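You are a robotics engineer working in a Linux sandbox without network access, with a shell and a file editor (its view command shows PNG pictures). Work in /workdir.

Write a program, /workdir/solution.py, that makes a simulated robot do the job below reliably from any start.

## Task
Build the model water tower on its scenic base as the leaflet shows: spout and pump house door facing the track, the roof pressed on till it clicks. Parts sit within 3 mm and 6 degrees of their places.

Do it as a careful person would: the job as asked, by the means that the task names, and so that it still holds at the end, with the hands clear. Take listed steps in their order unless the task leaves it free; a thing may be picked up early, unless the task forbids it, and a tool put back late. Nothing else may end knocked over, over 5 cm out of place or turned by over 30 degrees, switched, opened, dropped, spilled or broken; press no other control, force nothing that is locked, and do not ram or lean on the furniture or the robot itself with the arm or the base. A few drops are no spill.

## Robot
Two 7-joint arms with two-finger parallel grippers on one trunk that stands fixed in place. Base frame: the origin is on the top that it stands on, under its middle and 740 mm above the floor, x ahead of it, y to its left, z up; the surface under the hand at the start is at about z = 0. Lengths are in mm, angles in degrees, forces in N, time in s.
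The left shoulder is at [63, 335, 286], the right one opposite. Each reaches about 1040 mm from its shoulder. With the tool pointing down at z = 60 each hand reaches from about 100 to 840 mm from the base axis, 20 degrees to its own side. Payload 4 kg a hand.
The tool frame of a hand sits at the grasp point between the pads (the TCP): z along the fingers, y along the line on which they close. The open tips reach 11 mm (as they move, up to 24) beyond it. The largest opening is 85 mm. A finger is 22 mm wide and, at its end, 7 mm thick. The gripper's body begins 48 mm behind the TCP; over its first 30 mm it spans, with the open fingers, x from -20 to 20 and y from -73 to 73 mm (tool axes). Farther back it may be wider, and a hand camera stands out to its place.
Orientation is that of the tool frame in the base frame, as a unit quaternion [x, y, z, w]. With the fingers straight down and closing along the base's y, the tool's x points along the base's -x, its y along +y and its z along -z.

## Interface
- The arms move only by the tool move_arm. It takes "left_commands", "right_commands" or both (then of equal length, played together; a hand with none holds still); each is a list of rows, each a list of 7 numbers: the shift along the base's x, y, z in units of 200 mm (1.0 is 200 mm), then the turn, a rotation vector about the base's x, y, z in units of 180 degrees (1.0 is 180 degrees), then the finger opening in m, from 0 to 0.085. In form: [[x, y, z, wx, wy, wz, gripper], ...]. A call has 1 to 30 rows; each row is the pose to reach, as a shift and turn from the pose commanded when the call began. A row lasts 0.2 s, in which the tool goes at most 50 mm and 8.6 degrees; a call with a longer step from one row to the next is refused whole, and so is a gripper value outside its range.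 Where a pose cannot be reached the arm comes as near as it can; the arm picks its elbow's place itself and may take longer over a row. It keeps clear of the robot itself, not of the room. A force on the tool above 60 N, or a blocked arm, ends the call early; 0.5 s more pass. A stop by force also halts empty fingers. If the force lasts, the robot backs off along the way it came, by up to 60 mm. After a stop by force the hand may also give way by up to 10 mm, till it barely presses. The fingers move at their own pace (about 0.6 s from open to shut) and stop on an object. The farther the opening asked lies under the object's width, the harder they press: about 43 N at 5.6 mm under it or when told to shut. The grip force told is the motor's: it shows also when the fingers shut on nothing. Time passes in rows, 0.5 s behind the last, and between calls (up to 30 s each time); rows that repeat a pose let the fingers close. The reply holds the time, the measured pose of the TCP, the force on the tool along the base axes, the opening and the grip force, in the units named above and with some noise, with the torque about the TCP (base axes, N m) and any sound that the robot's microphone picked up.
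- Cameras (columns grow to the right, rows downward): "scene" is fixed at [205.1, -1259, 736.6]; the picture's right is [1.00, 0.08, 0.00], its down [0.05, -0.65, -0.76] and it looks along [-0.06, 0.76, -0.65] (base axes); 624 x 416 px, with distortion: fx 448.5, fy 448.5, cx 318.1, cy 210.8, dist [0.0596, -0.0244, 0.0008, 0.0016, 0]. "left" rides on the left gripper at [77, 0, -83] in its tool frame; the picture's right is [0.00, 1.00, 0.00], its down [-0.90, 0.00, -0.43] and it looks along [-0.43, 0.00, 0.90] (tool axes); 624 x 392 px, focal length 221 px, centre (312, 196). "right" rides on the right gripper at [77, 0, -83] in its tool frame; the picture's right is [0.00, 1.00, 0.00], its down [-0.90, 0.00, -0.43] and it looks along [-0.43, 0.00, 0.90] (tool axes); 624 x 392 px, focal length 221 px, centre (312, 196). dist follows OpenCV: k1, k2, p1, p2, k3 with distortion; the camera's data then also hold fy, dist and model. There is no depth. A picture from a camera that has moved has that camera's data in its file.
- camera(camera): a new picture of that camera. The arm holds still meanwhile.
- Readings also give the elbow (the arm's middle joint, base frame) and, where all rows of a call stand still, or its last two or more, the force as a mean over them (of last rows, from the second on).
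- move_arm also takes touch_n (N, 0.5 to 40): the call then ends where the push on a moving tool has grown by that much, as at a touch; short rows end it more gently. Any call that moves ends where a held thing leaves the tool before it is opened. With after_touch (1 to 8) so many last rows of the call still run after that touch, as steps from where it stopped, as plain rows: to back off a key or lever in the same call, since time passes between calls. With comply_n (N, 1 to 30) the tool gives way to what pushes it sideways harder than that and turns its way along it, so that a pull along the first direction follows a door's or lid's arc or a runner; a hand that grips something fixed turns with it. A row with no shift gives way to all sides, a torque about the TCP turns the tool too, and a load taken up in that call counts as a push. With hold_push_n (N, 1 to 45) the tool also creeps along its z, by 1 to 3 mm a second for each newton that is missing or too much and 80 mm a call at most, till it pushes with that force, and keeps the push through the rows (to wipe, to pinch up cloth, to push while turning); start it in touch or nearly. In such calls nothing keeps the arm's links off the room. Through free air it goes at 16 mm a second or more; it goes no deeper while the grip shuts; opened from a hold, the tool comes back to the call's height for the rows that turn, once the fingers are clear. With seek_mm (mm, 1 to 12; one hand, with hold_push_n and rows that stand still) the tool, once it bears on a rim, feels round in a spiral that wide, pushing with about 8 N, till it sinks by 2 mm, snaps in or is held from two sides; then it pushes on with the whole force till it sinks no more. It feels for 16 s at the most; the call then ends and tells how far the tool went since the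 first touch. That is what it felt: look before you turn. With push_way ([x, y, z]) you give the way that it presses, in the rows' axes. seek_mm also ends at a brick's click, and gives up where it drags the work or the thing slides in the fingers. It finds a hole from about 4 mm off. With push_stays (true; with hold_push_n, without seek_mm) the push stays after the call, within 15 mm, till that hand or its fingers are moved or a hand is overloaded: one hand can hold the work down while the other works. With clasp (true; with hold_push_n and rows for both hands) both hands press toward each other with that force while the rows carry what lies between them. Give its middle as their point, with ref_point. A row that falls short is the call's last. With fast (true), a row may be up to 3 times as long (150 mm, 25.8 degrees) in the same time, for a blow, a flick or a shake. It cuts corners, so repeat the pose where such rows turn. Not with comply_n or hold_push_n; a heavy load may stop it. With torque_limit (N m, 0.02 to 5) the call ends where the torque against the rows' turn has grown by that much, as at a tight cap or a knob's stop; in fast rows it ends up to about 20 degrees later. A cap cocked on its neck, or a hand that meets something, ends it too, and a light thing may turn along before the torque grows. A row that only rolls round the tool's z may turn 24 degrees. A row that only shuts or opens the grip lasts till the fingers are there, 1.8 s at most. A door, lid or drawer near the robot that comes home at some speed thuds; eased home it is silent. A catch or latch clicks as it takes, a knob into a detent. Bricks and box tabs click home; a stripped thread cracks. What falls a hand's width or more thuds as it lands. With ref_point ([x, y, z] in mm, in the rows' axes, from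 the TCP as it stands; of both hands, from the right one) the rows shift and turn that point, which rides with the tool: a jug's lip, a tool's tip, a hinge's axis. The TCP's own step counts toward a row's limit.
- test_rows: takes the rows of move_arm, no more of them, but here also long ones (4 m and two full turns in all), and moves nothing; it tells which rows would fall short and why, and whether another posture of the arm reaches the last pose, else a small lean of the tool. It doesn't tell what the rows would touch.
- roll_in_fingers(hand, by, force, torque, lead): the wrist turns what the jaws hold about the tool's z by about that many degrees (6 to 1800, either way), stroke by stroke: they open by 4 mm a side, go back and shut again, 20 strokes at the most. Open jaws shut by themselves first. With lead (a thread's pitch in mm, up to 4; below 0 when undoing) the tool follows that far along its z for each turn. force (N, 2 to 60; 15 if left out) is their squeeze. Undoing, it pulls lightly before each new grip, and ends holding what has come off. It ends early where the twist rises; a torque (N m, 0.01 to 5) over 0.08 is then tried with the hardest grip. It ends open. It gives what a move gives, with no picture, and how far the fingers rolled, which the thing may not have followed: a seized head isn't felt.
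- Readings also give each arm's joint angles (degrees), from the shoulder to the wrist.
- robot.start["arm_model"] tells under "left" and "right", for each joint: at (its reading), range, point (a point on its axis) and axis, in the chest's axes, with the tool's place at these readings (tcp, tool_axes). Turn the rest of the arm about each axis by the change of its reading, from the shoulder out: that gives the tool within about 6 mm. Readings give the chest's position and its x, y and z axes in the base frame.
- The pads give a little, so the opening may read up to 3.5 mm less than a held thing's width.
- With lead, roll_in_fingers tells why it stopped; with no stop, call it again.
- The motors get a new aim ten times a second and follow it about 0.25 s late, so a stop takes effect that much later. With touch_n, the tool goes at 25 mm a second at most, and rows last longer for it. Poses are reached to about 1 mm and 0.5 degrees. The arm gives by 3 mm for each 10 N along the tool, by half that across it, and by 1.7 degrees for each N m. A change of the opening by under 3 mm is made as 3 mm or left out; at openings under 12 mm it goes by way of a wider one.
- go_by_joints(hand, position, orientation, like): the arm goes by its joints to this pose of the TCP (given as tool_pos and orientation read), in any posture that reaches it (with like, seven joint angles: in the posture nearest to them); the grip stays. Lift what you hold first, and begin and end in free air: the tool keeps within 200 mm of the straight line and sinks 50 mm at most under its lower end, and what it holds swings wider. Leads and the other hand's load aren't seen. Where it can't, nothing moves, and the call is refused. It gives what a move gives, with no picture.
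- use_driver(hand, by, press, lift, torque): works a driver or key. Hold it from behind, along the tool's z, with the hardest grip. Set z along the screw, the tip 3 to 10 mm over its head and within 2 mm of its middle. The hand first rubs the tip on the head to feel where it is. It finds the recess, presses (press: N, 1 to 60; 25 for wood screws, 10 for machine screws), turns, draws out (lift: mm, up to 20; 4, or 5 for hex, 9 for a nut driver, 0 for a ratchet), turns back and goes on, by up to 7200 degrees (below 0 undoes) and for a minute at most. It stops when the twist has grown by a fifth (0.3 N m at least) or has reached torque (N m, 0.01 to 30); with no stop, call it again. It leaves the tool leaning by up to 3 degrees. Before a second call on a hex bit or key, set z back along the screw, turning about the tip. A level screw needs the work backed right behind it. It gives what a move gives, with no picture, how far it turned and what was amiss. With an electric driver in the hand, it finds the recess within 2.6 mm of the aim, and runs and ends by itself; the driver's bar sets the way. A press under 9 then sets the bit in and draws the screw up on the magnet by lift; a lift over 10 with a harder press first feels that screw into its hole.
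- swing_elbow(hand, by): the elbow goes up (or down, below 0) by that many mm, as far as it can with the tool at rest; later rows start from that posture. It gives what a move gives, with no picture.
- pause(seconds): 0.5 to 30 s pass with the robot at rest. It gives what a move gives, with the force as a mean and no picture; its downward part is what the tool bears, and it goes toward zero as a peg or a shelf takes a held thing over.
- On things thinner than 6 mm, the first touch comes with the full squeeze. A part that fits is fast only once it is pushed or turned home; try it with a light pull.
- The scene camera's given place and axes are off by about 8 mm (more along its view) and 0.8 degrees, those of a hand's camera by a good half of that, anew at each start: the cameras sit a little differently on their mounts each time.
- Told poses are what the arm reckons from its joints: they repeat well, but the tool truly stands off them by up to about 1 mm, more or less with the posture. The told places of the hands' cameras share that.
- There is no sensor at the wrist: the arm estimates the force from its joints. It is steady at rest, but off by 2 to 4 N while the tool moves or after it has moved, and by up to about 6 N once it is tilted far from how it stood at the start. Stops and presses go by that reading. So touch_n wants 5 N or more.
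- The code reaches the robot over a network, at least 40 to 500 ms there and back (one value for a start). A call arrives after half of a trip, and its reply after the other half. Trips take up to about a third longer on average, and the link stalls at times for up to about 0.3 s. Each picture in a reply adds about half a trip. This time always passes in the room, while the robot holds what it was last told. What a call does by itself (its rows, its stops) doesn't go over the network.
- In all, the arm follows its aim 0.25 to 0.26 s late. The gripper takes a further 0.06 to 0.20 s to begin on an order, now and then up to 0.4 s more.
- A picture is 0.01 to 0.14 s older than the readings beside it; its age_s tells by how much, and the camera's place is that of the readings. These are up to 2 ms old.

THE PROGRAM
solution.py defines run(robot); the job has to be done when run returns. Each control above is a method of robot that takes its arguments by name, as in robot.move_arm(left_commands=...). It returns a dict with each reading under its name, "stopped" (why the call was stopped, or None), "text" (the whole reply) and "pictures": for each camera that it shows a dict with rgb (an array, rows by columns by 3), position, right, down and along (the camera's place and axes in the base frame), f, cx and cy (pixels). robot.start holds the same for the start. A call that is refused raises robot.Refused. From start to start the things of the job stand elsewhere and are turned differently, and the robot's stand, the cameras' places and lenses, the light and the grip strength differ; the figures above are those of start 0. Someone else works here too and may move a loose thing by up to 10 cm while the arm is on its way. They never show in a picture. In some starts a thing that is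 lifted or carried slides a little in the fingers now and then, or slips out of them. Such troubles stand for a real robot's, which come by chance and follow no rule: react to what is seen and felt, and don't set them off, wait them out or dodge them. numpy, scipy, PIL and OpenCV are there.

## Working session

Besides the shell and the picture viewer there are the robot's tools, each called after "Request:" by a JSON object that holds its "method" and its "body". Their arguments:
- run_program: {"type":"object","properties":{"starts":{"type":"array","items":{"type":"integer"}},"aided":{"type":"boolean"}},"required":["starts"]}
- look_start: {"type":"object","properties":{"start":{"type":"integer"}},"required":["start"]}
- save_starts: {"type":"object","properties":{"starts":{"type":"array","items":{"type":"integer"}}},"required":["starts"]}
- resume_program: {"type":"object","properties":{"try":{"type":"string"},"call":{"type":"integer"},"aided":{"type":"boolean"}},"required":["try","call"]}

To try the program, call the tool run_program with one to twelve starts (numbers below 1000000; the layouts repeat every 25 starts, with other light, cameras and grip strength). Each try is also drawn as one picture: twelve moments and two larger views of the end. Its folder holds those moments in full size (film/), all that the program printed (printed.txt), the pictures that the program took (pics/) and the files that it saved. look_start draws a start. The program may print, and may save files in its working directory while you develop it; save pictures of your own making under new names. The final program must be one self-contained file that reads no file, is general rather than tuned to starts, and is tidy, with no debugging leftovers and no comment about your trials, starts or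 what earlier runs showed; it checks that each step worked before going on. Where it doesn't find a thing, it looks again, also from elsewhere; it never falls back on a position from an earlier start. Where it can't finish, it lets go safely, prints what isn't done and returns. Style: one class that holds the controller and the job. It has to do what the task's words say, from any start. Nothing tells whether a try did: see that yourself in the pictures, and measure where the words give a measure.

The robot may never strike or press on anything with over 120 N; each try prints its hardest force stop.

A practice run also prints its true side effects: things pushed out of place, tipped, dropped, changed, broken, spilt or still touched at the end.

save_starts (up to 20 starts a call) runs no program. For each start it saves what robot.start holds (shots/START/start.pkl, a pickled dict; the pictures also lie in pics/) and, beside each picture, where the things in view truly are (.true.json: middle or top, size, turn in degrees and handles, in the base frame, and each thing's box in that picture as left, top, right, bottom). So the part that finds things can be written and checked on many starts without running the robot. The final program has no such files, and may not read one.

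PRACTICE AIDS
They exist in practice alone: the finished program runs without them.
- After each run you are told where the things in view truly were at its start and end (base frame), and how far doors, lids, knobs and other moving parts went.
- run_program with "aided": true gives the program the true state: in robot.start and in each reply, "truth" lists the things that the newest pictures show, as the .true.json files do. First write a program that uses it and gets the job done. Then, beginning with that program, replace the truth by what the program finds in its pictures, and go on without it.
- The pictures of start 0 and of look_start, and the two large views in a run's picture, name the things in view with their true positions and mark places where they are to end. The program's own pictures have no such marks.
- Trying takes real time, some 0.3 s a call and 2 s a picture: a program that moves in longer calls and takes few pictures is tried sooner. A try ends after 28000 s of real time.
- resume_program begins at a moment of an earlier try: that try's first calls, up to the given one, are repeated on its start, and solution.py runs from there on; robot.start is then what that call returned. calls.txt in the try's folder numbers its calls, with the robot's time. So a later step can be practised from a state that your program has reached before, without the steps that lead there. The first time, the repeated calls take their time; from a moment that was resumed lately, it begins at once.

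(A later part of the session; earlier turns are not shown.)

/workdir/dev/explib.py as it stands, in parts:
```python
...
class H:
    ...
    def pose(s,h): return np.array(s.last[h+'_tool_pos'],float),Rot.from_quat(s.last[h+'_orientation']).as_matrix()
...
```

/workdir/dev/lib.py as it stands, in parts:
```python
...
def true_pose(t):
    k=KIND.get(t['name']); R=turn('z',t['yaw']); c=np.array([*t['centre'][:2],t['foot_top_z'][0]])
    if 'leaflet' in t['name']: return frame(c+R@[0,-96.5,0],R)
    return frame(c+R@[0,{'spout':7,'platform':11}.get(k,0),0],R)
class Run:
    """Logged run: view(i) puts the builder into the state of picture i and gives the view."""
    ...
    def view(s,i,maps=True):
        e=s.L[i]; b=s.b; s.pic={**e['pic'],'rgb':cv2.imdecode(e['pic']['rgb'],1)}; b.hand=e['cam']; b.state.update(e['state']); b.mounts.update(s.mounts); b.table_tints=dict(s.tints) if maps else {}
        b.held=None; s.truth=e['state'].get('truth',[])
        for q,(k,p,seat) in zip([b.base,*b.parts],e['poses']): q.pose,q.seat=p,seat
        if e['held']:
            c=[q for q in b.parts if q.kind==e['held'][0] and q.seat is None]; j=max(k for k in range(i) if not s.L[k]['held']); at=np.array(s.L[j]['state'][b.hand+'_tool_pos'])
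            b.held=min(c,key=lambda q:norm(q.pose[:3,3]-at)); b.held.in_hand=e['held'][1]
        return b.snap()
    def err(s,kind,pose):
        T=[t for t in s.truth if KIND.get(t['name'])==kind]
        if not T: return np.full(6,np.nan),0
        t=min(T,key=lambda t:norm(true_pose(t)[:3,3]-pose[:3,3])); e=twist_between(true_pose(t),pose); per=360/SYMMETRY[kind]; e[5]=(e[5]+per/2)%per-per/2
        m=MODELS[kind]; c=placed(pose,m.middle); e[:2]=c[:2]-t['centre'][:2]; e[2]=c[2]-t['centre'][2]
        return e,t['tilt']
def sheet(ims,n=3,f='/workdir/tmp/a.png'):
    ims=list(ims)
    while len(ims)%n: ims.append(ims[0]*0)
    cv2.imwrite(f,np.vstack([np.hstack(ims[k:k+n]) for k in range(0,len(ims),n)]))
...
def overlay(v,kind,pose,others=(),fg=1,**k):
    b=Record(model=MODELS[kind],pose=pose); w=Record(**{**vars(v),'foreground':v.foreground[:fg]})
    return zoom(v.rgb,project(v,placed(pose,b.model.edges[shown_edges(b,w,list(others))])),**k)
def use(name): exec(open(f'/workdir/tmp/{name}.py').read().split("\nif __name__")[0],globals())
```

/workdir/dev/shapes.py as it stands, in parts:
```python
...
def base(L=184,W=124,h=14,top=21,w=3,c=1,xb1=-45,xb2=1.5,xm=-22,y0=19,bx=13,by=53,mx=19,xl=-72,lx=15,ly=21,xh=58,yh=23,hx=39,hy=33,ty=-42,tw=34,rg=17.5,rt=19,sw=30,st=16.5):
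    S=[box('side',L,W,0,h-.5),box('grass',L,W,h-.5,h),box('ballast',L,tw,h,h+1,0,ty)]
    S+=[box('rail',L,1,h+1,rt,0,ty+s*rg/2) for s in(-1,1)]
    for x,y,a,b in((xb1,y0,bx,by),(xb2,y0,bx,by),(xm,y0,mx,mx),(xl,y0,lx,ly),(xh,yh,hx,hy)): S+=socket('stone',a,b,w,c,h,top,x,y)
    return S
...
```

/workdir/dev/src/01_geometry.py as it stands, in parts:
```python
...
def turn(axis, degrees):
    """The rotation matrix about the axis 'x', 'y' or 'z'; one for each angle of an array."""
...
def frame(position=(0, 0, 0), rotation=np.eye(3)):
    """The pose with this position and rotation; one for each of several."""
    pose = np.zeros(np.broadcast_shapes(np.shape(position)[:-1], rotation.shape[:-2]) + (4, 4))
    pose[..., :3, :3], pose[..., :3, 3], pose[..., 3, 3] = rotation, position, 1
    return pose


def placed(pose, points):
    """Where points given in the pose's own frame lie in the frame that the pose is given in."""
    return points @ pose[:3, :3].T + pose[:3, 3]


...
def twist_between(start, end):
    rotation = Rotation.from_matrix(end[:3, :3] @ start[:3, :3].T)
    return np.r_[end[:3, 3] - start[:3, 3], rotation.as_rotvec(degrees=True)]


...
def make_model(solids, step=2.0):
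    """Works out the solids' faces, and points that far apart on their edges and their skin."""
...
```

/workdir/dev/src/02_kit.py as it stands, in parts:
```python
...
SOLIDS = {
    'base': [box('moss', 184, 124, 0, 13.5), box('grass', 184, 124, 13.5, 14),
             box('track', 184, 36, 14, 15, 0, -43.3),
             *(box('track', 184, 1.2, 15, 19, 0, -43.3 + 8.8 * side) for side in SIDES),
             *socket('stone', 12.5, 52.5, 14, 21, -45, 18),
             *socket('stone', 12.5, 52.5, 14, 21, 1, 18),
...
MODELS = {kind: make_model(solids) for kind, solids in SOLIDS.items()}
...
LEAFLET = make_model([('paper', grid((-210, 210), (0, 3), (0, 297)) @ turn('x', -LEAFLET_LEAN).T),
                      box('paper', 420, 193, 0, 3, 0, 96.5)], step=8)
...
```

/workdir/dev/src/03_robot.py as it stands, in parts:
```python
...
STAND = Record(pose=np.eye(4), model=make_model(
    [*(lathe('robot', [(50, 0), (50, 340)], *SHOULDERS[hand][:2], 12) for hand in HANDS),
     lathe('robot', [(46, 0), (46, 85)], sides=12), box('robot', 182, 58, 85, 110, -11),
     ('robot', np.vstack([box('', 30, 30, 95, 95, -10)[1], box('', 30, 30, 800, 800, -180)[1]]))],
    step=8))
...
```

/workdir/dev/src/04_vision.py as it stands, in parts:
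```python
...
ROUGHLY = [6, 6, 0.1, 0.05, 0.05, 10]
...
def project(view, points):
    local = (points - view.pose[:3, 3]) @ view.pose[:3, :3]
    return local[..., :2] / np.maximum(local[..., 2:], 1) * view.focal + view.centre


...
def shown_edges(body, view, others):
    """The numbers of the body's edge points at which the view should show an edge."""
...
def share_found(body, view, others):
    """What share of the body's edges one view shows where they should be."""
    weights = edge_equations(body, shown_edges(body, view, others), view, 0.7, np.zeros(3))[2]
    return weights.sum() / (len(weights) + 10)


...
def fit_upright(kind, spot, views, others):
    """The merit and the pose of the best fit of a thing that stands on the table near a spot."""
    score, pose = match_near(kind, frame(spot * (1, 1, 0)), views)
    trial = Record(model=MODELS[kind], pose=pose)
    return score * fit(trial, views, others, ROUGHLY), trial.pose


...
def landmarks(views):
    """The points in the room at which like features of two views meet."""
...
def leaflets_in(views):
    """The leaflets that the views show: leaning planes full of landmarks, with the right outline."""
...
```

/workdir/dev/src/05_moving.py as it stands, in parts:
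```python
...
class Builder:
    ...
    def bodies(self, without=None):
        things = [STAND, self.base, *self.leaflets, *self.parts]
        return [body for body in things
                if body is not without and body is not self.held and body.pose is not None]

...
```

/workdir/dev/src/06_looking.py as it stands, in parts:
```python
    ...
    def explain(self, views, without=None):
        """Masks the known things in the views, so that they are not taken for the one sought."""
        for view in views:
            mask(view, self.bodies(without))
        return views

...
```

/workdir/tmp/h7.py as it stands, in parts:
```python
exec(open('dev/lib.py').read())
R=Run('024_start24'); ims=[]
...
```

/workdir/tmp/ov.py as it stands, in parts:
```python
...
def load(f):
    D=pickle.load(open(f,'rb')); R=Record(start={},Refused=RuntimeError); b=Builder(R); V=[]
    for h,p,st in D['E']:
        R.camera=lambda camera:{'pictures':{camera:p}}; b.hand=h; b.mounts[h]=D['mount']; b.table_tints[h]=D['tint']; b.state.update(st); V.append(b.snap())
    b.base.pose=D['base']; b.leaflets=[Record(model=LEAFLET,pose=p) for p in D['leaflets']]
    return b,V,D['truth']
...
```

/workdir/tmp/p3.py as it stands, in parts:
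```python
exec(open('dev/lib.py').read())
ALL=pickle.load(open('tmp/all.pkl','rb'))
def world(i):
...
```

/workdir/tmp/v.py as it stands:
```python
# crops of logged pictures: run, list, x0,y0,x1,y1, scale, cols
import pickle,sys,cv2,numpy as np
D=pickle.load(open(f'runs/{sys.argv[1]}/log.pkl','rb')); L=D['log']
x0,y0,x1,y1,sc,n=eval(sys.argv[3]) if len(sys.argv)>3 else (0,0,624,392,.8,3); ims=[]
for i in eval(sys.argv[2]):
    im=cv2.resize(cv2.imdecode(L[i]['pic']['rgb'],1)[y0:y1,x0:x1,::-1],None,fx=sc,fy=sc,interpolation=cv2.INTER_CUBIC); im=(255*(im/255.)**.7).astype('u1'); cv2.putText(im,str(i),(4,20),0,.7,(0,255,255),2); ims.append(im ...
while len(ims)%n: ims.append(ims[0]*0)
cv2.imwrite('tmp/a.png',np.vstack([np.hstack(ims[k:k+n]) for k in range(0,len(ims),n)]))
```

View /workdir/tmp/a.png

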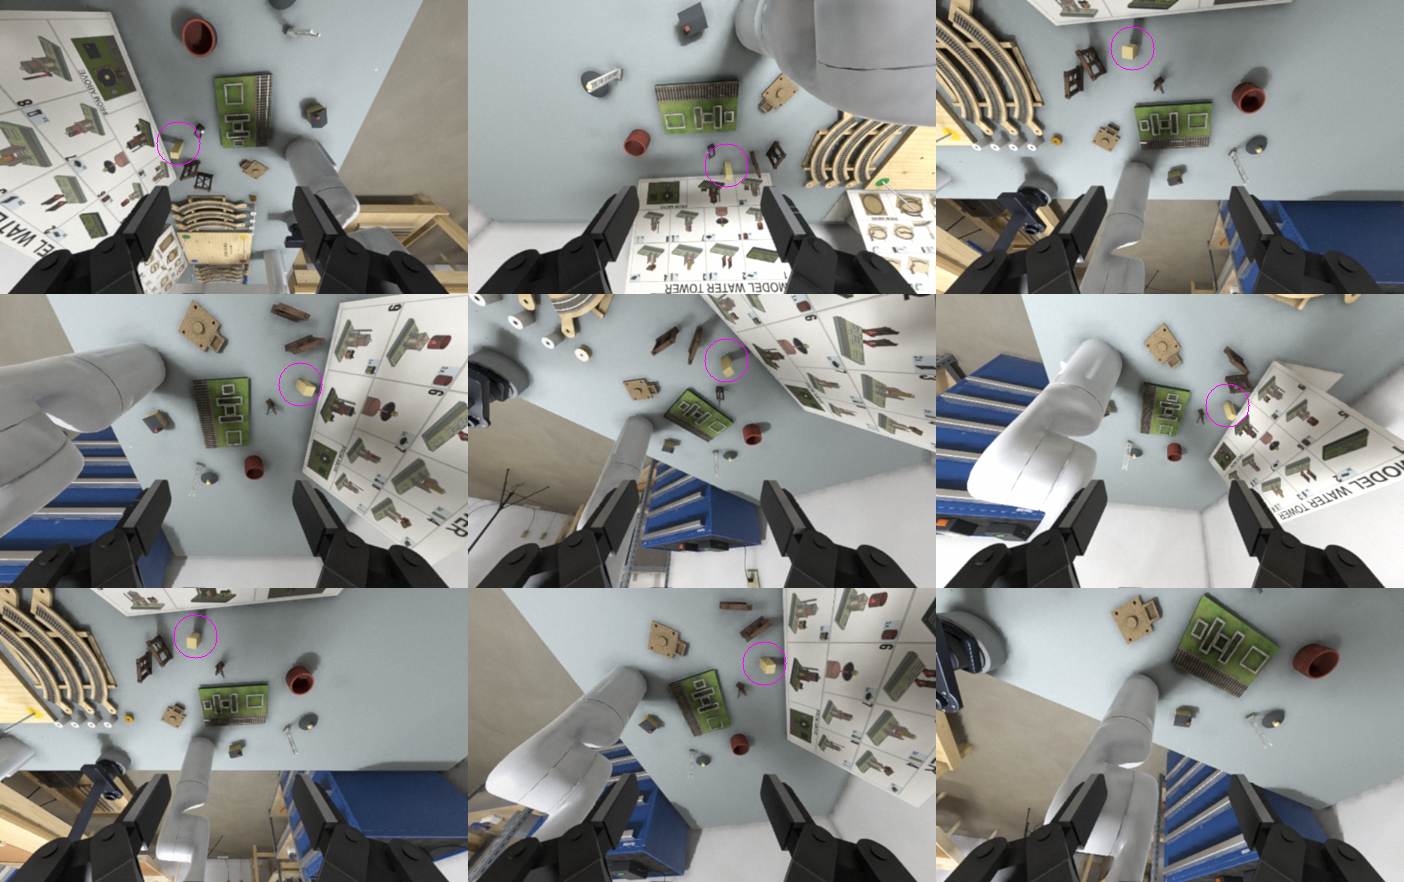

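```bash
cd /workdir && export OMP_NUM_THREADS=1 OPENBLAS_NUM_THREADS=1 && cat > tmp/h8.py <<'E'
exec(open('dev/lib.py').read())
ALL=pickle.load(open('tmp/all.pkl','rb'))
oldfit=fit
def fit(body,views,*a):
    p=body.pose; r=oldfit(body,views,*a); e=[twist_between(t,body.pose) for t in T]; e=min(e,key=norm); print('  share',round(r,2),e[[0,1,5]],'moved',twist_between(p,body.pose)[[0,1,5]],end=''); return r
for d in sorted(glob.glob(sys.argv[1])):
    run=d.split('/')[1]; st=int(run.split('start')[1])%25; st=30 if st==5 else st
    R=Run(run); T=[true_pose(t) for t in ALL[st] if 'leaflet' in t['name']]
    n=int([l for l in open(d.replace('pkl','txt')) if ' calib ' in l][0].split()[1][1:])
    R.view(n+1); base=R.b.base.pose; R.b.leaflets=[]
    views=[R.view(i) for i in range(max(1,n-5),n+1)]; R.b.base.pose=base
    print(run,end=''); L=leaflets_in(R.b.explain(views)); print(' ->',len(L))
E
python3 tmp/h8.py 'runs/024*/log.pkl' > tmp/o0.txt 2>&1 & python3 tmp/h8.py 'runs/02[123]*/log.pkl' > tmp/o1.txt 2>&1; wait; cat tmp/o0.txt tmp/o1.txt
```

```text
024_start10  share 0.76 [ 1.6 -1.2  0.2] moved [ 1.8 -2.2  0.2] -> 1
024_start12  share 0.74 [ 2.6 -0.9  0.3] moved [-0.3 -0.6  0.3] -> 1
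024_start14  share 0.69 [ 1.4  1.1 -0.1] moved [-0.8  0.2 -0.1] -> 1
024_start15Traceback (most recent call last):
  File "/workdir/tmp/h8.py", line 12, in <module>
    print(run,end=''); L=leaflets_in(R.b.explain(views)); print(' ->',len(L))
                         ~~~~~~~~~~~^^^^^^^^^^^^^^^^^^^^
  File "<string>", line 902, in leaflets_in
  File "/workdir/tmp/h8.py", line 5, in fit
    p=body.pose; r=oldfit(body,views,*a); e=[twist_between(t,body.pose) for t in T]; e=min(e,key=norm); print('  share',round(r,2),e[[0,1,5]],'moved',twist_between(p,body.pose)[[0,1,5]],end=''); return r
                                                                                       ~~~^^^^^^^^^^^^
ValueError: min() iterable argument is empty
021_start0  share 0.72 [ 1.1  1.6 -0.5] moved [-1.6 -0.3 -0.5]  share 0.23 [-158.4   95.5  -14.5] moved [ 0.1  2.  -0.5] -> 1
021_start20  share 0.72 [ 3.2  0.4 -0. ] moved [ 0.5 -0.2 -0. ] -> 1
021_start9  share 0.75 [ 4.5 -0.8  0.2] moved [ 2.3  1.4 -0.8]  share 0.18 [-149.4   94.1  -40.6] moved [-1.2 -1.8  0.4] -> 1
022_start13  share 0.77 [ 2.1 -0.8  0.3] moved [ 0.1 -3.   0.3] -> 1
023_start17  share 0.77 [ -61.6 -649.8   -1.2] moved [ 2.9 -0.6 -1.2] -> 1
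023_start19  share 0.71 [ 1.5 -0.9  0. ] moved [-0.5 -0.5  0. ]  share 0.16 [-41.6 257.8 132.3] moved [1.7 0.  0.3] -> 1
023_start21  share 0.75 [-1.1 -3.1 -0.5] moved [ 1.6 -0.8 -0.5]  share 0.15 [-71.8 283.  150.5] moved [0.6 0.7 0.5] -> 1
023_start36  share 0.74 [ 3.6  1.  -0.1] moved [ 1.1 -1.2  0.9] -> 1
```

```bash
cd /workdir && export OMP_NUM_THREADS=1 OPENBLAS_NUM_THREADS=1 && sed -i 's/e=min(e,key=norm);/e=min(e,key=norm,default=np.zeros(6));/; s/print(.  share.,round(r,2),/print("  share",round(r,2),body.pose[:2,3],round(np.degrees(np.arctan2(body.pose[1,0],body.pose[0,0]))),/' tmp/h8.py && python3 tmp/h8.py 'runs/024_start[246]*/log.pkl'; python3 - <<'E'
import pickle
A=pickle.load(open('tmp/all.pkl','rb'))
print([(t['name'],t['centre'],t['yaw']) for t in A[24] if 'leaflet' in t['name']])
E
```

```text
024_start21  share 0.73 [463.5 220.5] -139 [-1.2 -3.3 -0.4] moved [ 0.9 -1.4 -0.4]  share 0.13 [157.2 602.3] 39 [-307.4  378.5  178.2] moved [0.1 1.5 0.2] -> 1
024_start24  share 0.54 [ 461.7 -442.7] -84 [ -60.8 -707.7    5.7] moved [-3.3  1.  -0.3] -> 0
024_start29  share 0.74 [424.6 216.2] -139 [ 0.9  0.4 -0.4] moved [ 0.4  1.2 -0.4] -> 1
024_start43  share 0.69 [ 468.2 -473.5] -94 [ 1.5  0.7 -0.3] moved [-1.9  0.6 -0.3] -> 1
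024_start44  share 0.71 [438.6 217.8] -123 [ 2.5 -1.7 -0.3] moved [-0.2  1.2 -0.3] -> 1
024_start61  share 0.75 [ 456.8 -552. ] -89 [ 1.3  0.6 -0.1] moved [-0.9  1.6 -0.1]  share 0.19 [ 244.1 -282.6] -130 [-211.4  270.1  -41.3] moved [ 1.7  0.9 -0.3] -> 1
[('helix leaflet', [619.0, 265.0, 133.0], -90.0)]
```

```bash
cd /workdir && export OMP_NUM_THREADS=1 OPENBLAS_NUM_THREADS=1 && cat > tmp/h9.py <<'E'
exec(open('dev/lib.py').read())
R=Run('024_start24'); R.view(7); base=R.b.base.pose
views=[R.view(i) for i in range(1,7)]; R.b.base.pose=base; R.b.explain(views)
L=Record(model=LEAFLET,pose=frame((461.7,-442.7,0),turn('z',-84))); ims=[]
pts=landmarks(views); pts=pts[(pts[:,2]>25)&(pts[:,2]<270)]; loc=placed(inv(L.pose),pts); d=loc[:,1]-loc[:,2]*np.tan(np.radians(27)); on=np.abs(d)<15; print(on.sum(),np.percentile(loc[on,0],[2,10,50,90,98]),np.percentile(d[on],[10,50,90]))
for v in views:
    im=v.rgb[:,:,::-1].copy(); s=shown_edges(L,v,[STAND])
    for p in project(v,placed(L.pose,LEAFLET.edges[s])): cv2.circle(im,(int(p[0]),int(p[1])),1,(255,0,255),-1)
    ims.append(cv2.resize(im,None,fx=.8,fy=.8,interpolation=cv2.INTER_AREA))
sheet(ims,3)
for k in range(3): print(fit(L,views,[STAND],ROUGHLY),L.pose[:2,3])
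E
python3 tmp/h9.py
```

```text
688 [-176.4 -153.8  -37.2   79.6  132.3] [-3.5  2.6  8.5]
0.6557324680181303 [ 459.5 -442. ]
0.659570527500784 [ 459.4 -442.3]
0.6610085903823284 [ 459.4 -442.3]
```

View /workdir/tmp/a.png

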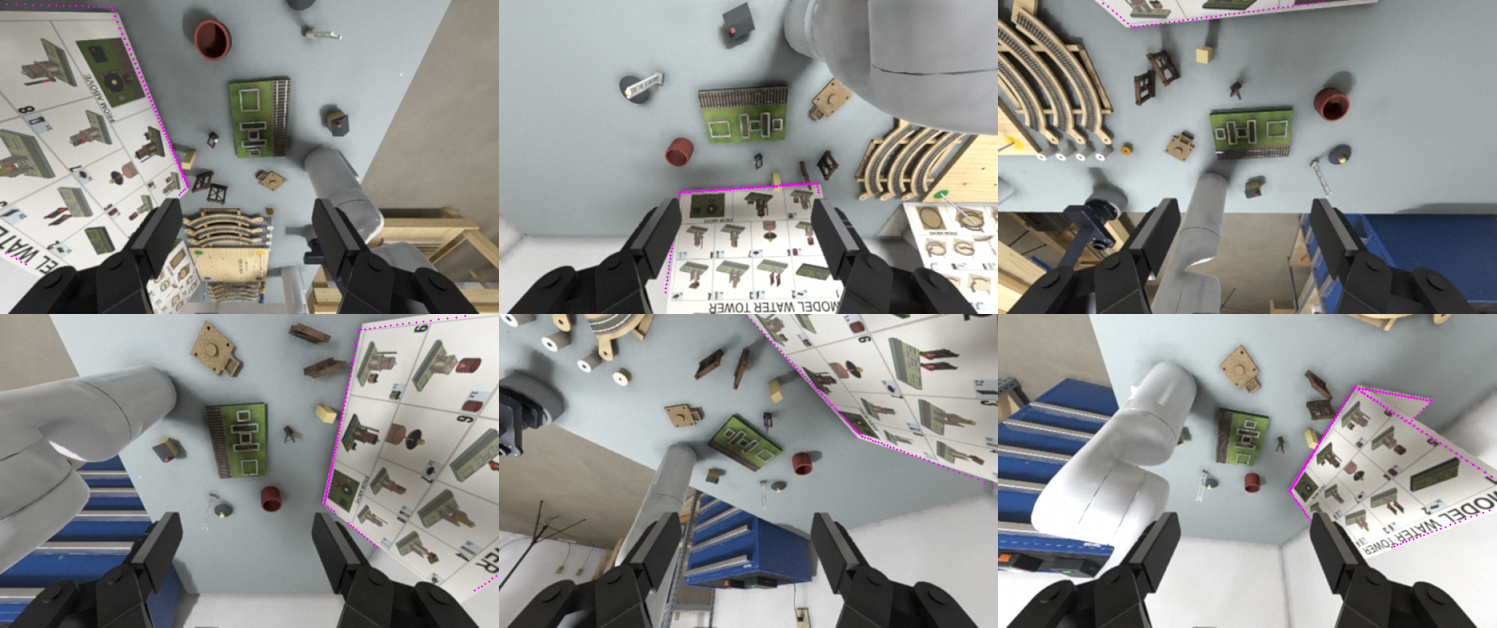

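```bash
cd /workdir && export OMP_NUM_THREADS=1 OPENBLAS_NUM_THREADS=1 && grep -n "" runs/024_start29/log.txt | sed -n '/PLAN pump/,$p' | grep -v "refit base\|facing\|seated" | cut -d: -f2- | cut -c1-150 | sed -n '1,16p;34,70p'; grep -A14 "PLAN platform" runs/024_start43/log.txt | head -9 | cut -c1-150; python3 tmp/v.py 024_start29 "[98,102,103,104,121,122]" "162,60,462,330,1.5,3"
```

```text
307 p88 PLAN pump house left 36 cost 20 [6.8 -0. 45.8] slants [30, 30] to [172. 192. 0.]
312 p89 refit pump house 0.61 [0.3 0.7 0. 0. 0. 0.5]
314 p90 refit pump house 0.65 [0.1 0.6 0. 0. 0. 0.4]
316 p91 refit pump house 0.65 [0.1 0.7 0.1 -0. 0. 0.4]
320 p91 carried 50.0 joints [38. 28. 15. 132. -23. 52. -4.] vs [27. 28. 0. 132. -17. 49. -12.]
321 p92 load pump house 0.62 [-1.3 -0. 0.1 0.2 0. -0.] grip 36.0 20.6
323 p92 # move_arm touch  F [0.6 -0.6 2.2]
326 p92 PLAN pump house right 36 cost 8 [2.4 -0. 47.4] slants [10, 10] to [279. 316.3 13.9]
351 p98 calib right [-5.2 -2.2 5.8 0.3 -0.1 -0.] [0.8 -0.3 -0.5 -0.1 -0.1 0.5]
354 p99 refit pump house 0.67 [0.8 -0. 0. -0. 0. 0.1]
356 p100 refit pump house 0.66 [0.3 -0. 0. 0. 0. 0.1]
358 p101 refit pump house 0.63 [0.2 -0.1 0.1 -0. -0. 0.1]
364 p101 carried 59.0 joints [57. 61. -42. 57. 46. 67. 130.] vs [73. 54. 0. 58. 6. 59. 150.]
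366 p102 load pump house 0.3 [0.5 1. 2.3 -0.2 0.1 -0.] TILT 5 grip 35.5 19.8
368 p103 load pump house 0.23 [-0.2 1. 1.1 -8.8] TILT 9 grip 35.5 19.7
370 p104 load pump house 0.25 [-0.3 0.4 1.9 -8.7] TILT 9 grip 35.5 19.6
426 p112 # move_arm touch  F [1.3 -0.3 0.9]
439 p116 PLAN pump house right 36 cost 2 [2.4 -0. 47.4] slants [10, 10] to [280.8 315.7 14.3]
442 p117 refit pump house 0.7 [0.4 0. 0. -0. -0. -0.]
444 p118 refit pump house 0.64 [-0.2 0.1 0. -0. 0. -0.]
446 p119 refit pump house 0.65 [-0.4 0. 0.1 -0. 0. 0.1]
452 p119 carried 60.0 joints [57. 61. -42. 56. 45. 68. 131.] vs [73. 55. 0. 57. 5. 60. 151.]
454 p120 load pump house 0.61 [1.1 0.7 0.8 -0.5 -0.1 0.2] TILT 1 grip 35.5 17.1
456 p121 load pump house 0.62 [1. -0.2 0.6 -0.4 -0.2 0.2] grip 35.5 17.1
458 p122 load pump house 0.61 [1. -0.5 0.7 -0.3 0.3 0.3] grip 35.5 16.8
462 p122 home pump house False [-0.2 0.7 5.8 0.4 -0.5 -0.1] F [-0.4 -3.6 8.7]
465 p123 load pump house 0.62 [1.1 0.7 1.3 0.2 -0.1 -0.3] grip 35.5 17.1
469 p123 home pump house False [-0.2 0.6 5.9 0.1 -0.1 0.2] F [-2.7 -4.4 10.2]
472 p124 load pump house 0.6 [1.7 -0. 0.5 -0.2 -0.1 -0.4] grip 35.5 17.7
476 p124 home pump house False [-0.8 0.1 6.4 -0. -0.1 0.2] F [-2.9 -4.9 11.3]
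479 p125 load pump house 0.63 [1. -0.3 1.3 -0.2 -0. 0.3] grip 35.5 17.2
483 p125 home pump house True [0.8 0.2 0.7 0.3 -0.2 0.2] F [1.8 3.3 1.4]
507 p131 end cpu 194 t 1157.5 real 1167
157 p48 PLAN platform left 58 cost 17 [0. 0. 21.3] slants [0, 0] to [344. -248. 0.]
185 p54 calib left [0.5 0.9 0.1 0.2 0.2 0.1] [0.4 0.2 -1.1 -0. -0. -0.4]
189 p55 refit platform 0.67 [0.2 -0.1 -0. -0. -0. -0.2]
191 p56 refit platform 0.69 [0.3 0.1 -0. -0. -0. -0.2]
193 p57 refit platform 0.71 [0.2 0.3 -0. -0. -0. -0.2]
198 p57 carried 50.0 joints [74. 59. 26. 57. -24. 68. -81.] vs [64. 58. 0. 56. -0. 66. -94.]
199 p58 load platform 0.3 [0.3 -0. 6.7 -11.8] TILT 12 grip 58.0 18.0
201 p58 # move_arm touch  F [0.7 -1.7 2.3]
204 p58 PLAN platform right 58 cost 12 [0. 3.2 23.] slants [10, 10] to [353.3 -397.6 74.9]
```

View /workdir/tmp/a.png

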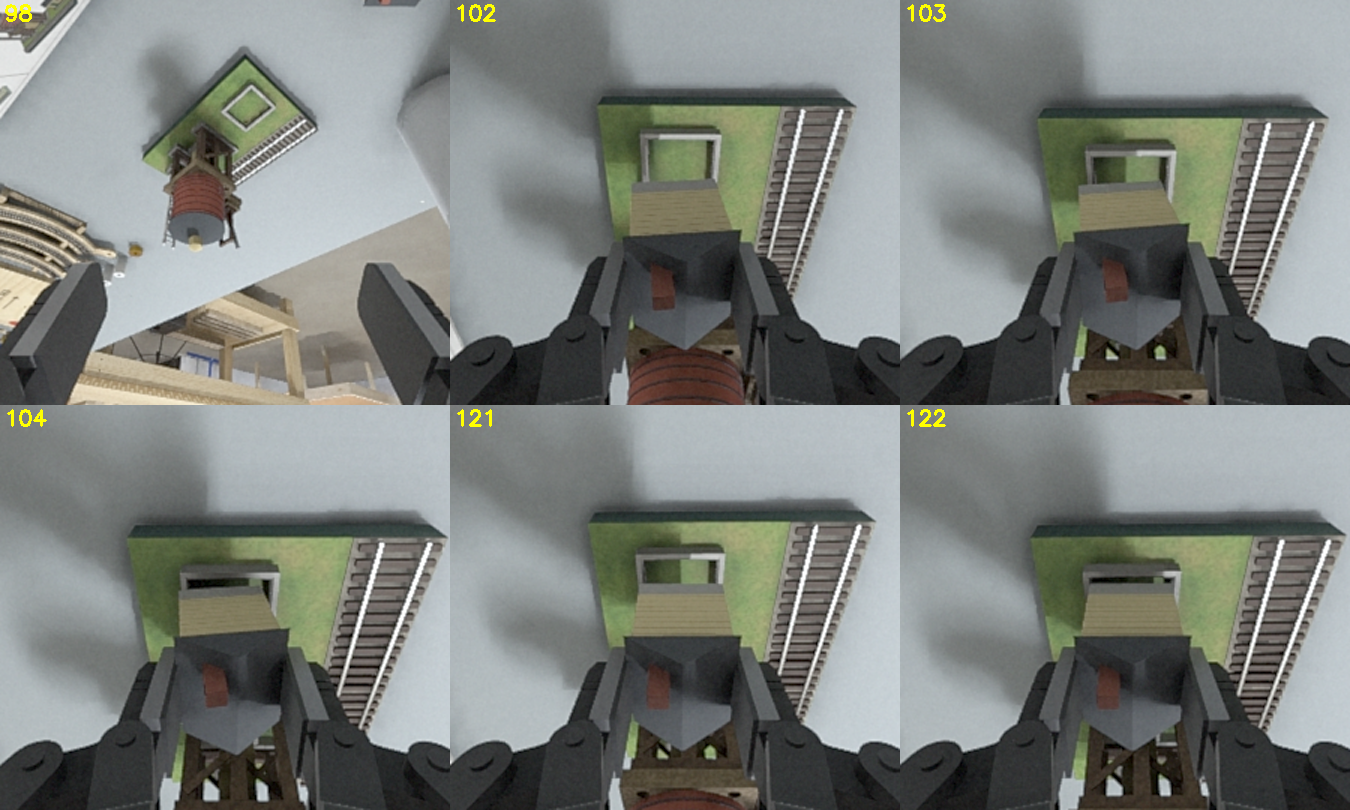

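```bash
cd /workdir && export OMP_NUM_THREADS=1 OPENBLAS_NUM_THREADS=1 && for r in 10 21 24; do grep "ladder" runs/024_start$r/log.txt | head -6 | cut -c1-120; done; grep -h "fit_upright ladder\|fit_lying ladder" runs/02[134]*/log.txt | awk '$5>0.15{print $5,$NF}' | tr '\n' ' '; echo; grep -h " load " runs/02[134]*/log.txt | grep -v "TILT [5-9]\|TILT 1[0-9]" | awk '{k=$4; m=($5+0>0)?$5:$6; print k,m}' | sort | awk '{n[$1]++; if(n[$1]<=8)a[$1]=a[$1]" "$2} END{for(k in a)print k,n[k],a[k]}'
cat > tmp/h10.py <<'E'
exec(open('dev/lib.py').read())
ims=[]
for run,idx in (('024_start10',(25,26)),('024_start21',(31,32))):
    R=Run(run); R.view(idx[-1]+1); P=[q.pose for q in R.b.parts if q.kind=='ladder'][0]
    for i in idx:
        v=R.view(i); t=[t for t in R.truth if t['name']=='tower ladder'][0]
        ims+= [overlay(v,'ladder',true_pose(t),size=330,show=False),overlay(v,'ladder',P,size=330)]
sheet(ims,4)
E
python3 tmp/h10.py
```

```text
81 p26 fit_upright ladder 0.38 [127. 296.2 59.] up [-0. -0. 1.] [-4. -1.8 -0. -0. -0. 41.9]
299 p83 PLAN ladder left 3.6 cost 26 [-0. -16.6 120.7] slants [30, 30] to [366.7 580.1 13.8]
303 p84 refit ladder 0.53 [-3.4 -2. -0. 0. -0. 35.3]
305 p85 refit ladder 0.51 [-3.2 -2. -0. 0. -0. 35.]
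307 p86 refit ladder 0.45 [-2.4 -2.2 -0. 0. -0. 35.] TILT 1
313 p87 load ladder 0.65 [0.3 -0.4 -0.1 0.7 -0.8 -3.6] TILT 1 grip 3.7 17.2
95 p32 fit_upright ladder 0.21 [217.1 286.9 59.] up [-0. -0. 1.] [1.1 4.9 -0. -0. -0. 54.5]
100 p34 fit_upright ladder 0.31 [215.8 282.5 59.] up [0. 0. 1.] [-0.2 0.5 -0. -0. -0. -10.3]
422 p124 PLAN ladder left 15.1 cost 4 [-7.8 0. 115.8] slants [10, 10] to [227.8 502.3 14.1]
426 p125 refit ladder 0.45 [0.6 -0.2 -0. 0. -0. -1.2]
428 p126 refit ladder 0.55 [0.8 -0.1 -0. 0. -0. -1.2]
430 p127 refit ladder 0.55 [0.9 0. -0. -0. -0. -1.1]
49 p14 fit_upright ladder 0.32 [143. -617. 59.] up [0. 0. 1.] [-3. -2. -0. -0. -0. -18.4]
0.41 -0.9] 0.33 -21.] 0.34 -15.9] 0.37 -0.6] 0.35 -2.6] 0.3 -6.] 0.37 0.5] 0.38 41.9] 0.43 -3.2] 0.26 42.2] 0.33 -4.6] 0.21 54.5] 0.31 -10.3] 0.32 -18.4] 0.39 -1.2] 0.36 -15.5] 0.4 7.9] 0.34 -1.3] 0.38 -1.6] 0.3 -8.4] 0.36 1.] 0.37 0.5] 0.36 7.3] 
pipe 52  0.43 0.46 0.46 0.5 0.5 0.5 0.5 0.51
tank 52  0.41 0.43 0.43 0.48 0.51 0.52 0.54 0.57
pump 58  0.41 0.45 0.45 0.46 0.49 0.5 0.52 0.52
platform 55  0.58 0.6 0.6 0.61 0.61 0.61 0.61 0.62
spout 52  0.52 0.52 0.53 0.55 0.56 0.56 0.56 0.57
roof 51  0.54 0.55 0.56 0.57 0.57 0.57 0.58 0.59
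ladder 69  0.34 0.39 0.49 0.49 0.5 0.5 0.5 0.51
bent 103  0.46 0.5 0.51 0.52 0.52 0.52 0.52 0.53Traceback (most recent call last):
    m, n = a.shape[-2:]
    ^^^^
ValueError: not enough values to unpack (expected 2, got 0)

During handling of the above exception, another exception occurred:

Traceback (most recent call last):
  File "/workdir/tmp/h10.py", line 7, in <module>
    ims+= [overlay(v,'ladder',true_pose(t),size=330,show=False),overlay(v,'ladder',P,size=330)]
                                                                ~~~~~~~^^^^^^^^^^^^^^^^^^^^^^^
  File "<string>", line 44, in overlay
  File "<string>", line 530, in shown_edges
numpy.linalg.LinAlgError: 0-dimensional array given. Array must be at least two-dimensional
```

View /workdir/tmp/a.png

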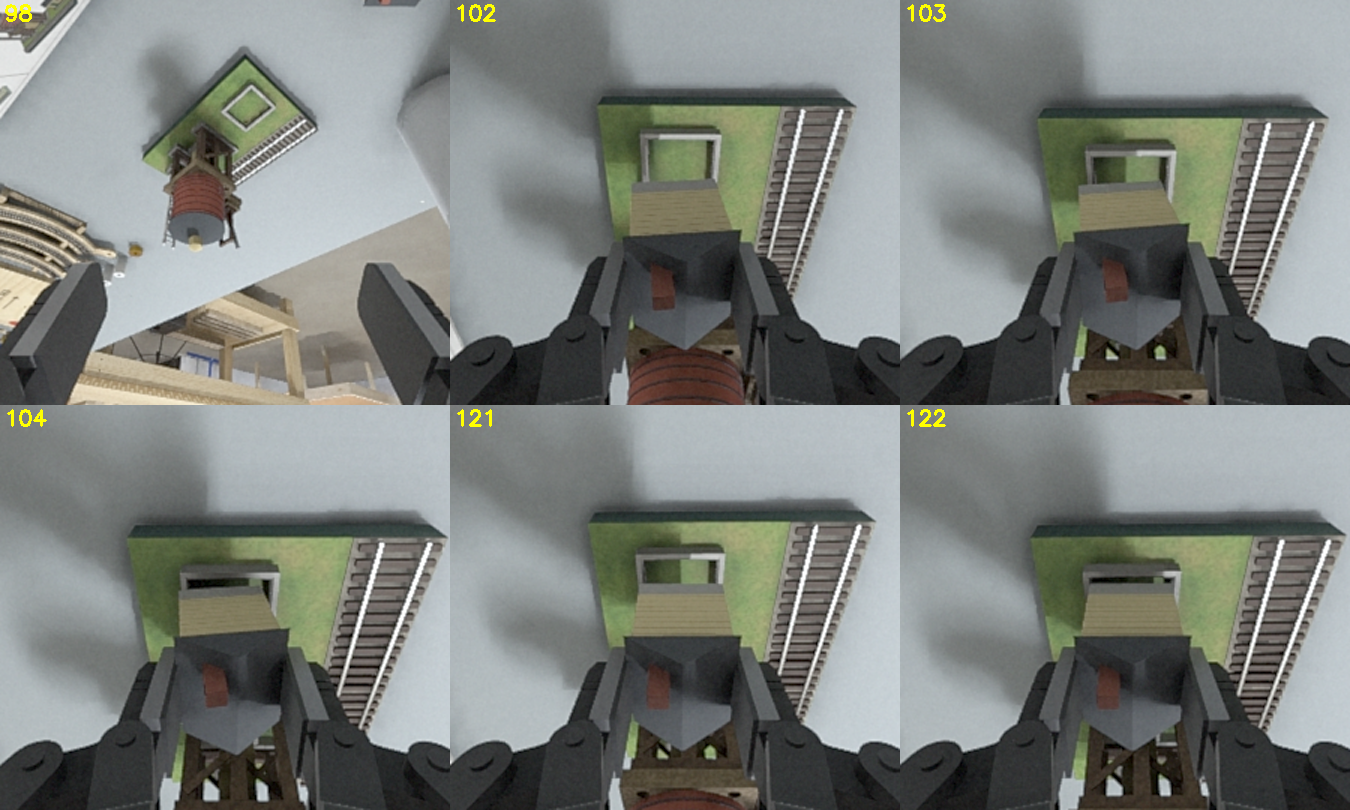

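```bash
cd /workdir && export OMP_NUM_THREADS=1 OPENBLAS_NUM_THREADS=1 && cat > tmp/h10.py <<'E'
exec(open('dev/lib.py').read())
def samples():
    for d in sorted(glob.glob('runs/02[1-9]*/log.txt')):
        run=d.split('/')[1]; L=[l for l in open(d) if 'fit_upright ladder' in l and float(l.split()[4])>.15][:1]
        if not L: continue
        R=Run(run); n=int(L[0].split()[1][1:]); views=[R.view(i) for i in (n-1,n)]; R.b.explain(views,R.b.base)
        t=[t for t in R.truth if t['name']=='tower ladder']
        if t: yield run,R,views,true_pose(t[0])
if __name__=='__main__':
  ims=[]
  for run,R,views,T in samples():
    m,P=fit_upright('ladder',T[:3,3],views,R.b.bodies()); e=R.err('ladder',P)[0]; out=[]
    for a in range(0,180,20):
        b=Record(model=MODELS['ladder'],pose=P@frame(rotation=turn('z',a))); s=fit(b,views,R.b.bodies(),ROUGHLY); out.append((round(s,2),round(R.err('ladder',b.pose)[0][5])))
    print(run,round(m,2),round(e[5]),' '.join(f'{s}:{y}' for s,y in sorted(out,reverse=True)[:6]))
    if run in('024_start10','024_start21','024_start14'):
        for v in views: ims+= [overlay(v,'ladder',T,size=330,show=False),overlay(v,'ladder',T,size=330)]
  sheet(ims,4)
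E
python3 tmp/h10.py
```

```text
021_start0 0.4 -1 0.67:0 0.67:-1 0.63:-16 0.56:-34 0.54:-56 0.53:16
021_start20 0.37 0 0.61:0 0.6:2 0.6:-1 0.57:8 0.49:-34 0.45:-55
021_start9 0.34 -17 0.63:0 0.62:3 0.62:-3 0.58:-16 0.55:-28 0.55:-35
022_start13 0.4 2 0.67:-2 0.66:-3 0.65:3 0.65:2 0.61:19 0.58:-13
023_start17 0.37 -1 0.63:2 0.63:0 0.6:-9 0.51:21 0.49:-77 0.48:-83
023_start19 0.34 -3 0.63:-4 0.61:-1 0.61:-3 0.53:21 0.52:18 0.51:-29
023_start21 0.3 -5 0.53:-4 0.52:2 0.52:-8 0.49:12 0.43:-52 0.43:-75
023_start36 0.37 0 0.64:0 0.64:-1 0.63:3 0.54:-10 0.5:26 0.47:75
024_start10 0.35 33 0.67:3 0.64:-4 0.6:17 0.59:-14 0.58:43 0.57:41
024_start12 0.43 -3 0.69:-3 0.68:0 0.68:-4 0.58:20 0.58:-24 0.52:-73
024_start14 0.26 41 0.6:-3 0.59:-1 0.58:-5 0.54:10 0.5:31 0.49:46
024_start15 0.33 13 0.59:29 0.59:-6 0.58:-5 0.58:-8 0.57:29 0.56:11
024_start21 0.22 55 0.51:2 0.51:-8 0.43:36 0.43:-46 0.4:53 0.4:-64
024_start24 0.3 -1 0.54:-18 0.53:0 0.52:6 0.47:25 0.46:-61 0.46:-68
024_start29 0.41 1 0.66:2 0.65:3 0.65:0 0.61:12 0.54:-43 0.52:-32
024_start30 0.36 -16 0.62:-15 0.59:-17 0.59:-17 0.58:17 0.58:15 0.56:-33
024_start32 0.4 0 0.64:19 0.63:24 0.63:-3 0.63:-6 0.63:-8 0.61:29
024_start43 0.34 -1 0.59:1 0.59:-1 0.59:-3 0.47:18 0.43:-41 0.42:-72
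024_start44 0.3 -11 0.53:-1 0.51:-12 0.5:10 0.5:-13 0.41:65 0.41:62
024_start61 0.37 0 0.62:0 0.61:2 0.61:-1 0.49:29 0.48:-22 0.47:76
```

View /workdir/tmp/a.png

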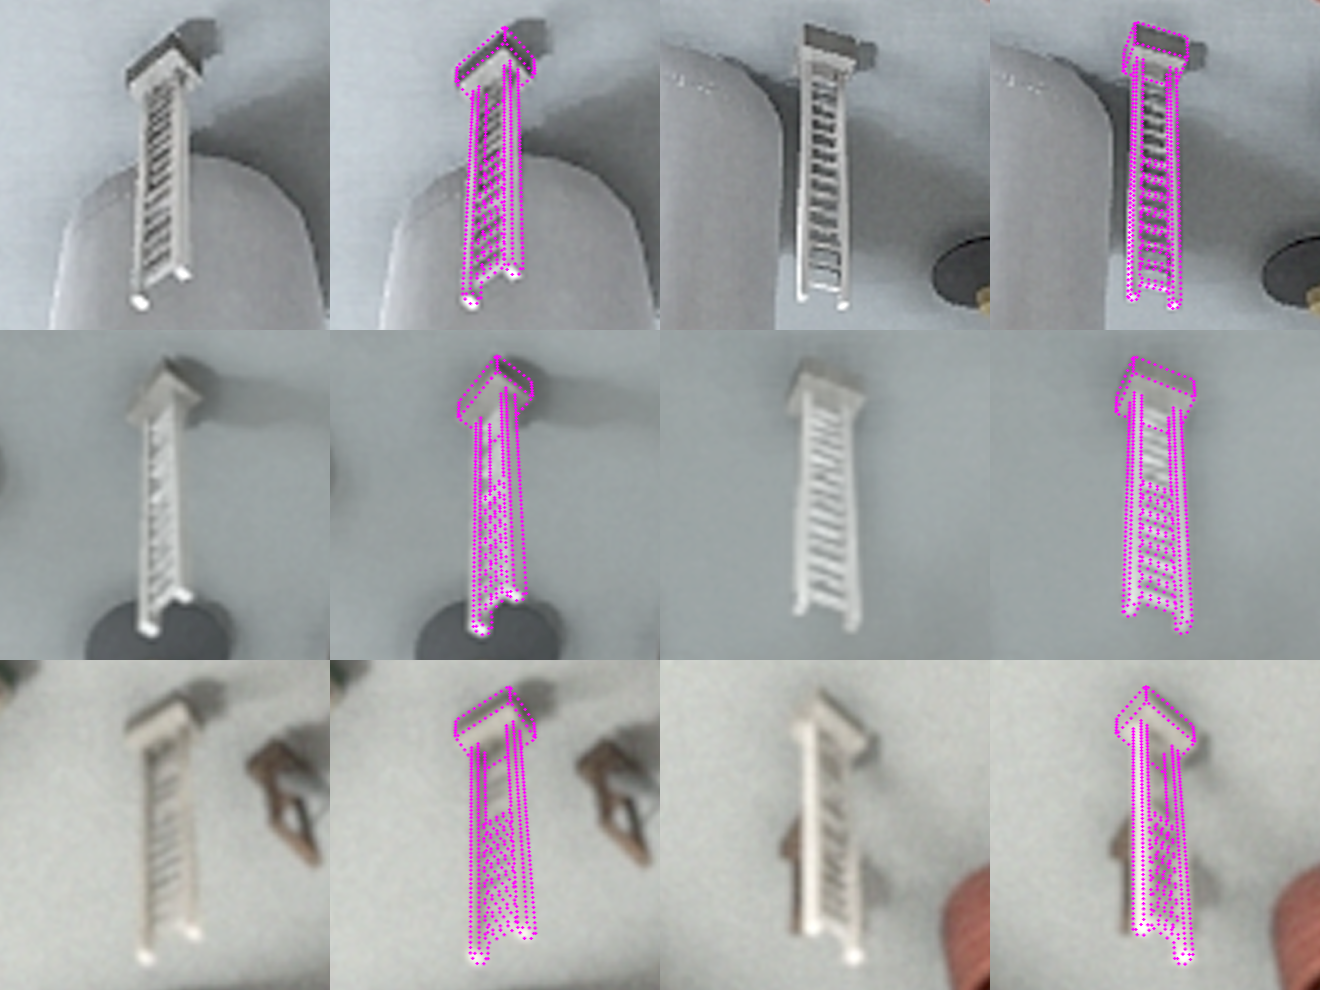

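```bash
cd /workdir && export OMP_NUM_THREADS=1 OPENBLAS_NUM_THREADS=1 && cat > tmp/h11.py <<'E'
exec(open('dev/lib.py').read()); use('h10')
FOOT=make_model(SOLIDS['ladder'][:1],1); BARE=make_model(SOLIDS['ladder'][:3]); UPPER=Record(model=make_model(SOLIDS['ladder'][1:]))
for k,(run,R,views,T) in enumerate(samples()):
    if k%2!=int(sys.argv[1]): continue
    m,P=fit_upright('ladder',T[:3,3],views,R.b.bodies()); res=[]
    for model in (MODELS['ladder'],BARE):
        out=[]
        for a in range(0,180,15):
            b=Record(model=model,pose=P@frame(rotation=turn('z',a))); s=fit(b,views,R.b.bodies(),ROUGHLY); UPPER.pose=b.pose
            f=np.mean([share_found(Record(model=FOOT,pose=b.pose),v,[UPPER,*R.b.bodies()]) for v in views]); out.append((s,f,R.err('ladder',b.pose)[0][5]))
        out=np.array(out); res+=[out[out[:,0].argmax(),2],out[out[:,1].argmax(),2],out[out[:,:2].sum(1).argmax(),2]]
    print(run,np.round(res).astype(int),flush=True)
E
python3 tmp/h11.py 0 > tmp/o0.txt 2>&1 & python3 tmp/h11.py 1 > tmp/o1.txt 2>&1; wait; cat tmp/o0.txt tmp/o1.txt
```

```text
021_start0 [-2 -1 -2  0  1  0]
021_start9 [1 1 1 1 1 1]
023_start17 [0 0 0 0 0 0]
023_start21 [-4 -4 -4 -2 -2 -2]
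024_start10 [ 1  1  1  3 -2  3]
024_start14 [-3 -2 -3 -2 -1 -2]
024_start21 [-6 -6 -6  3  3  3]
024_start29 [2 0 0 0 0 0]
024_start32 [ 3 -3 -3 -8 -2 -4]
024_start44 [-3 -3 -3 -2 -2 -2]
021_start20 [ 0 -1 -1 -1 -2 -2]
022_start13 [-2 -2 -2 -3 -3 -3]
023_start19 [-1 -1 -1 -4 -4 -4]
023_start36 [ 0  2  2 -2  2 -2]
024_start12 [-3 -1 -3 -3 -1 -3]
024_start15 [-6 -4 -4 -6 -4 -4]
024_start24 [-13   0   0 -17  -1  -1]
024_start30 [-16 -16 -16 -16 -15 -15]
024_start43 [-1 -2 -1 -1 -2 -1]
024_start61 [1 1 1 0 0 0]
```

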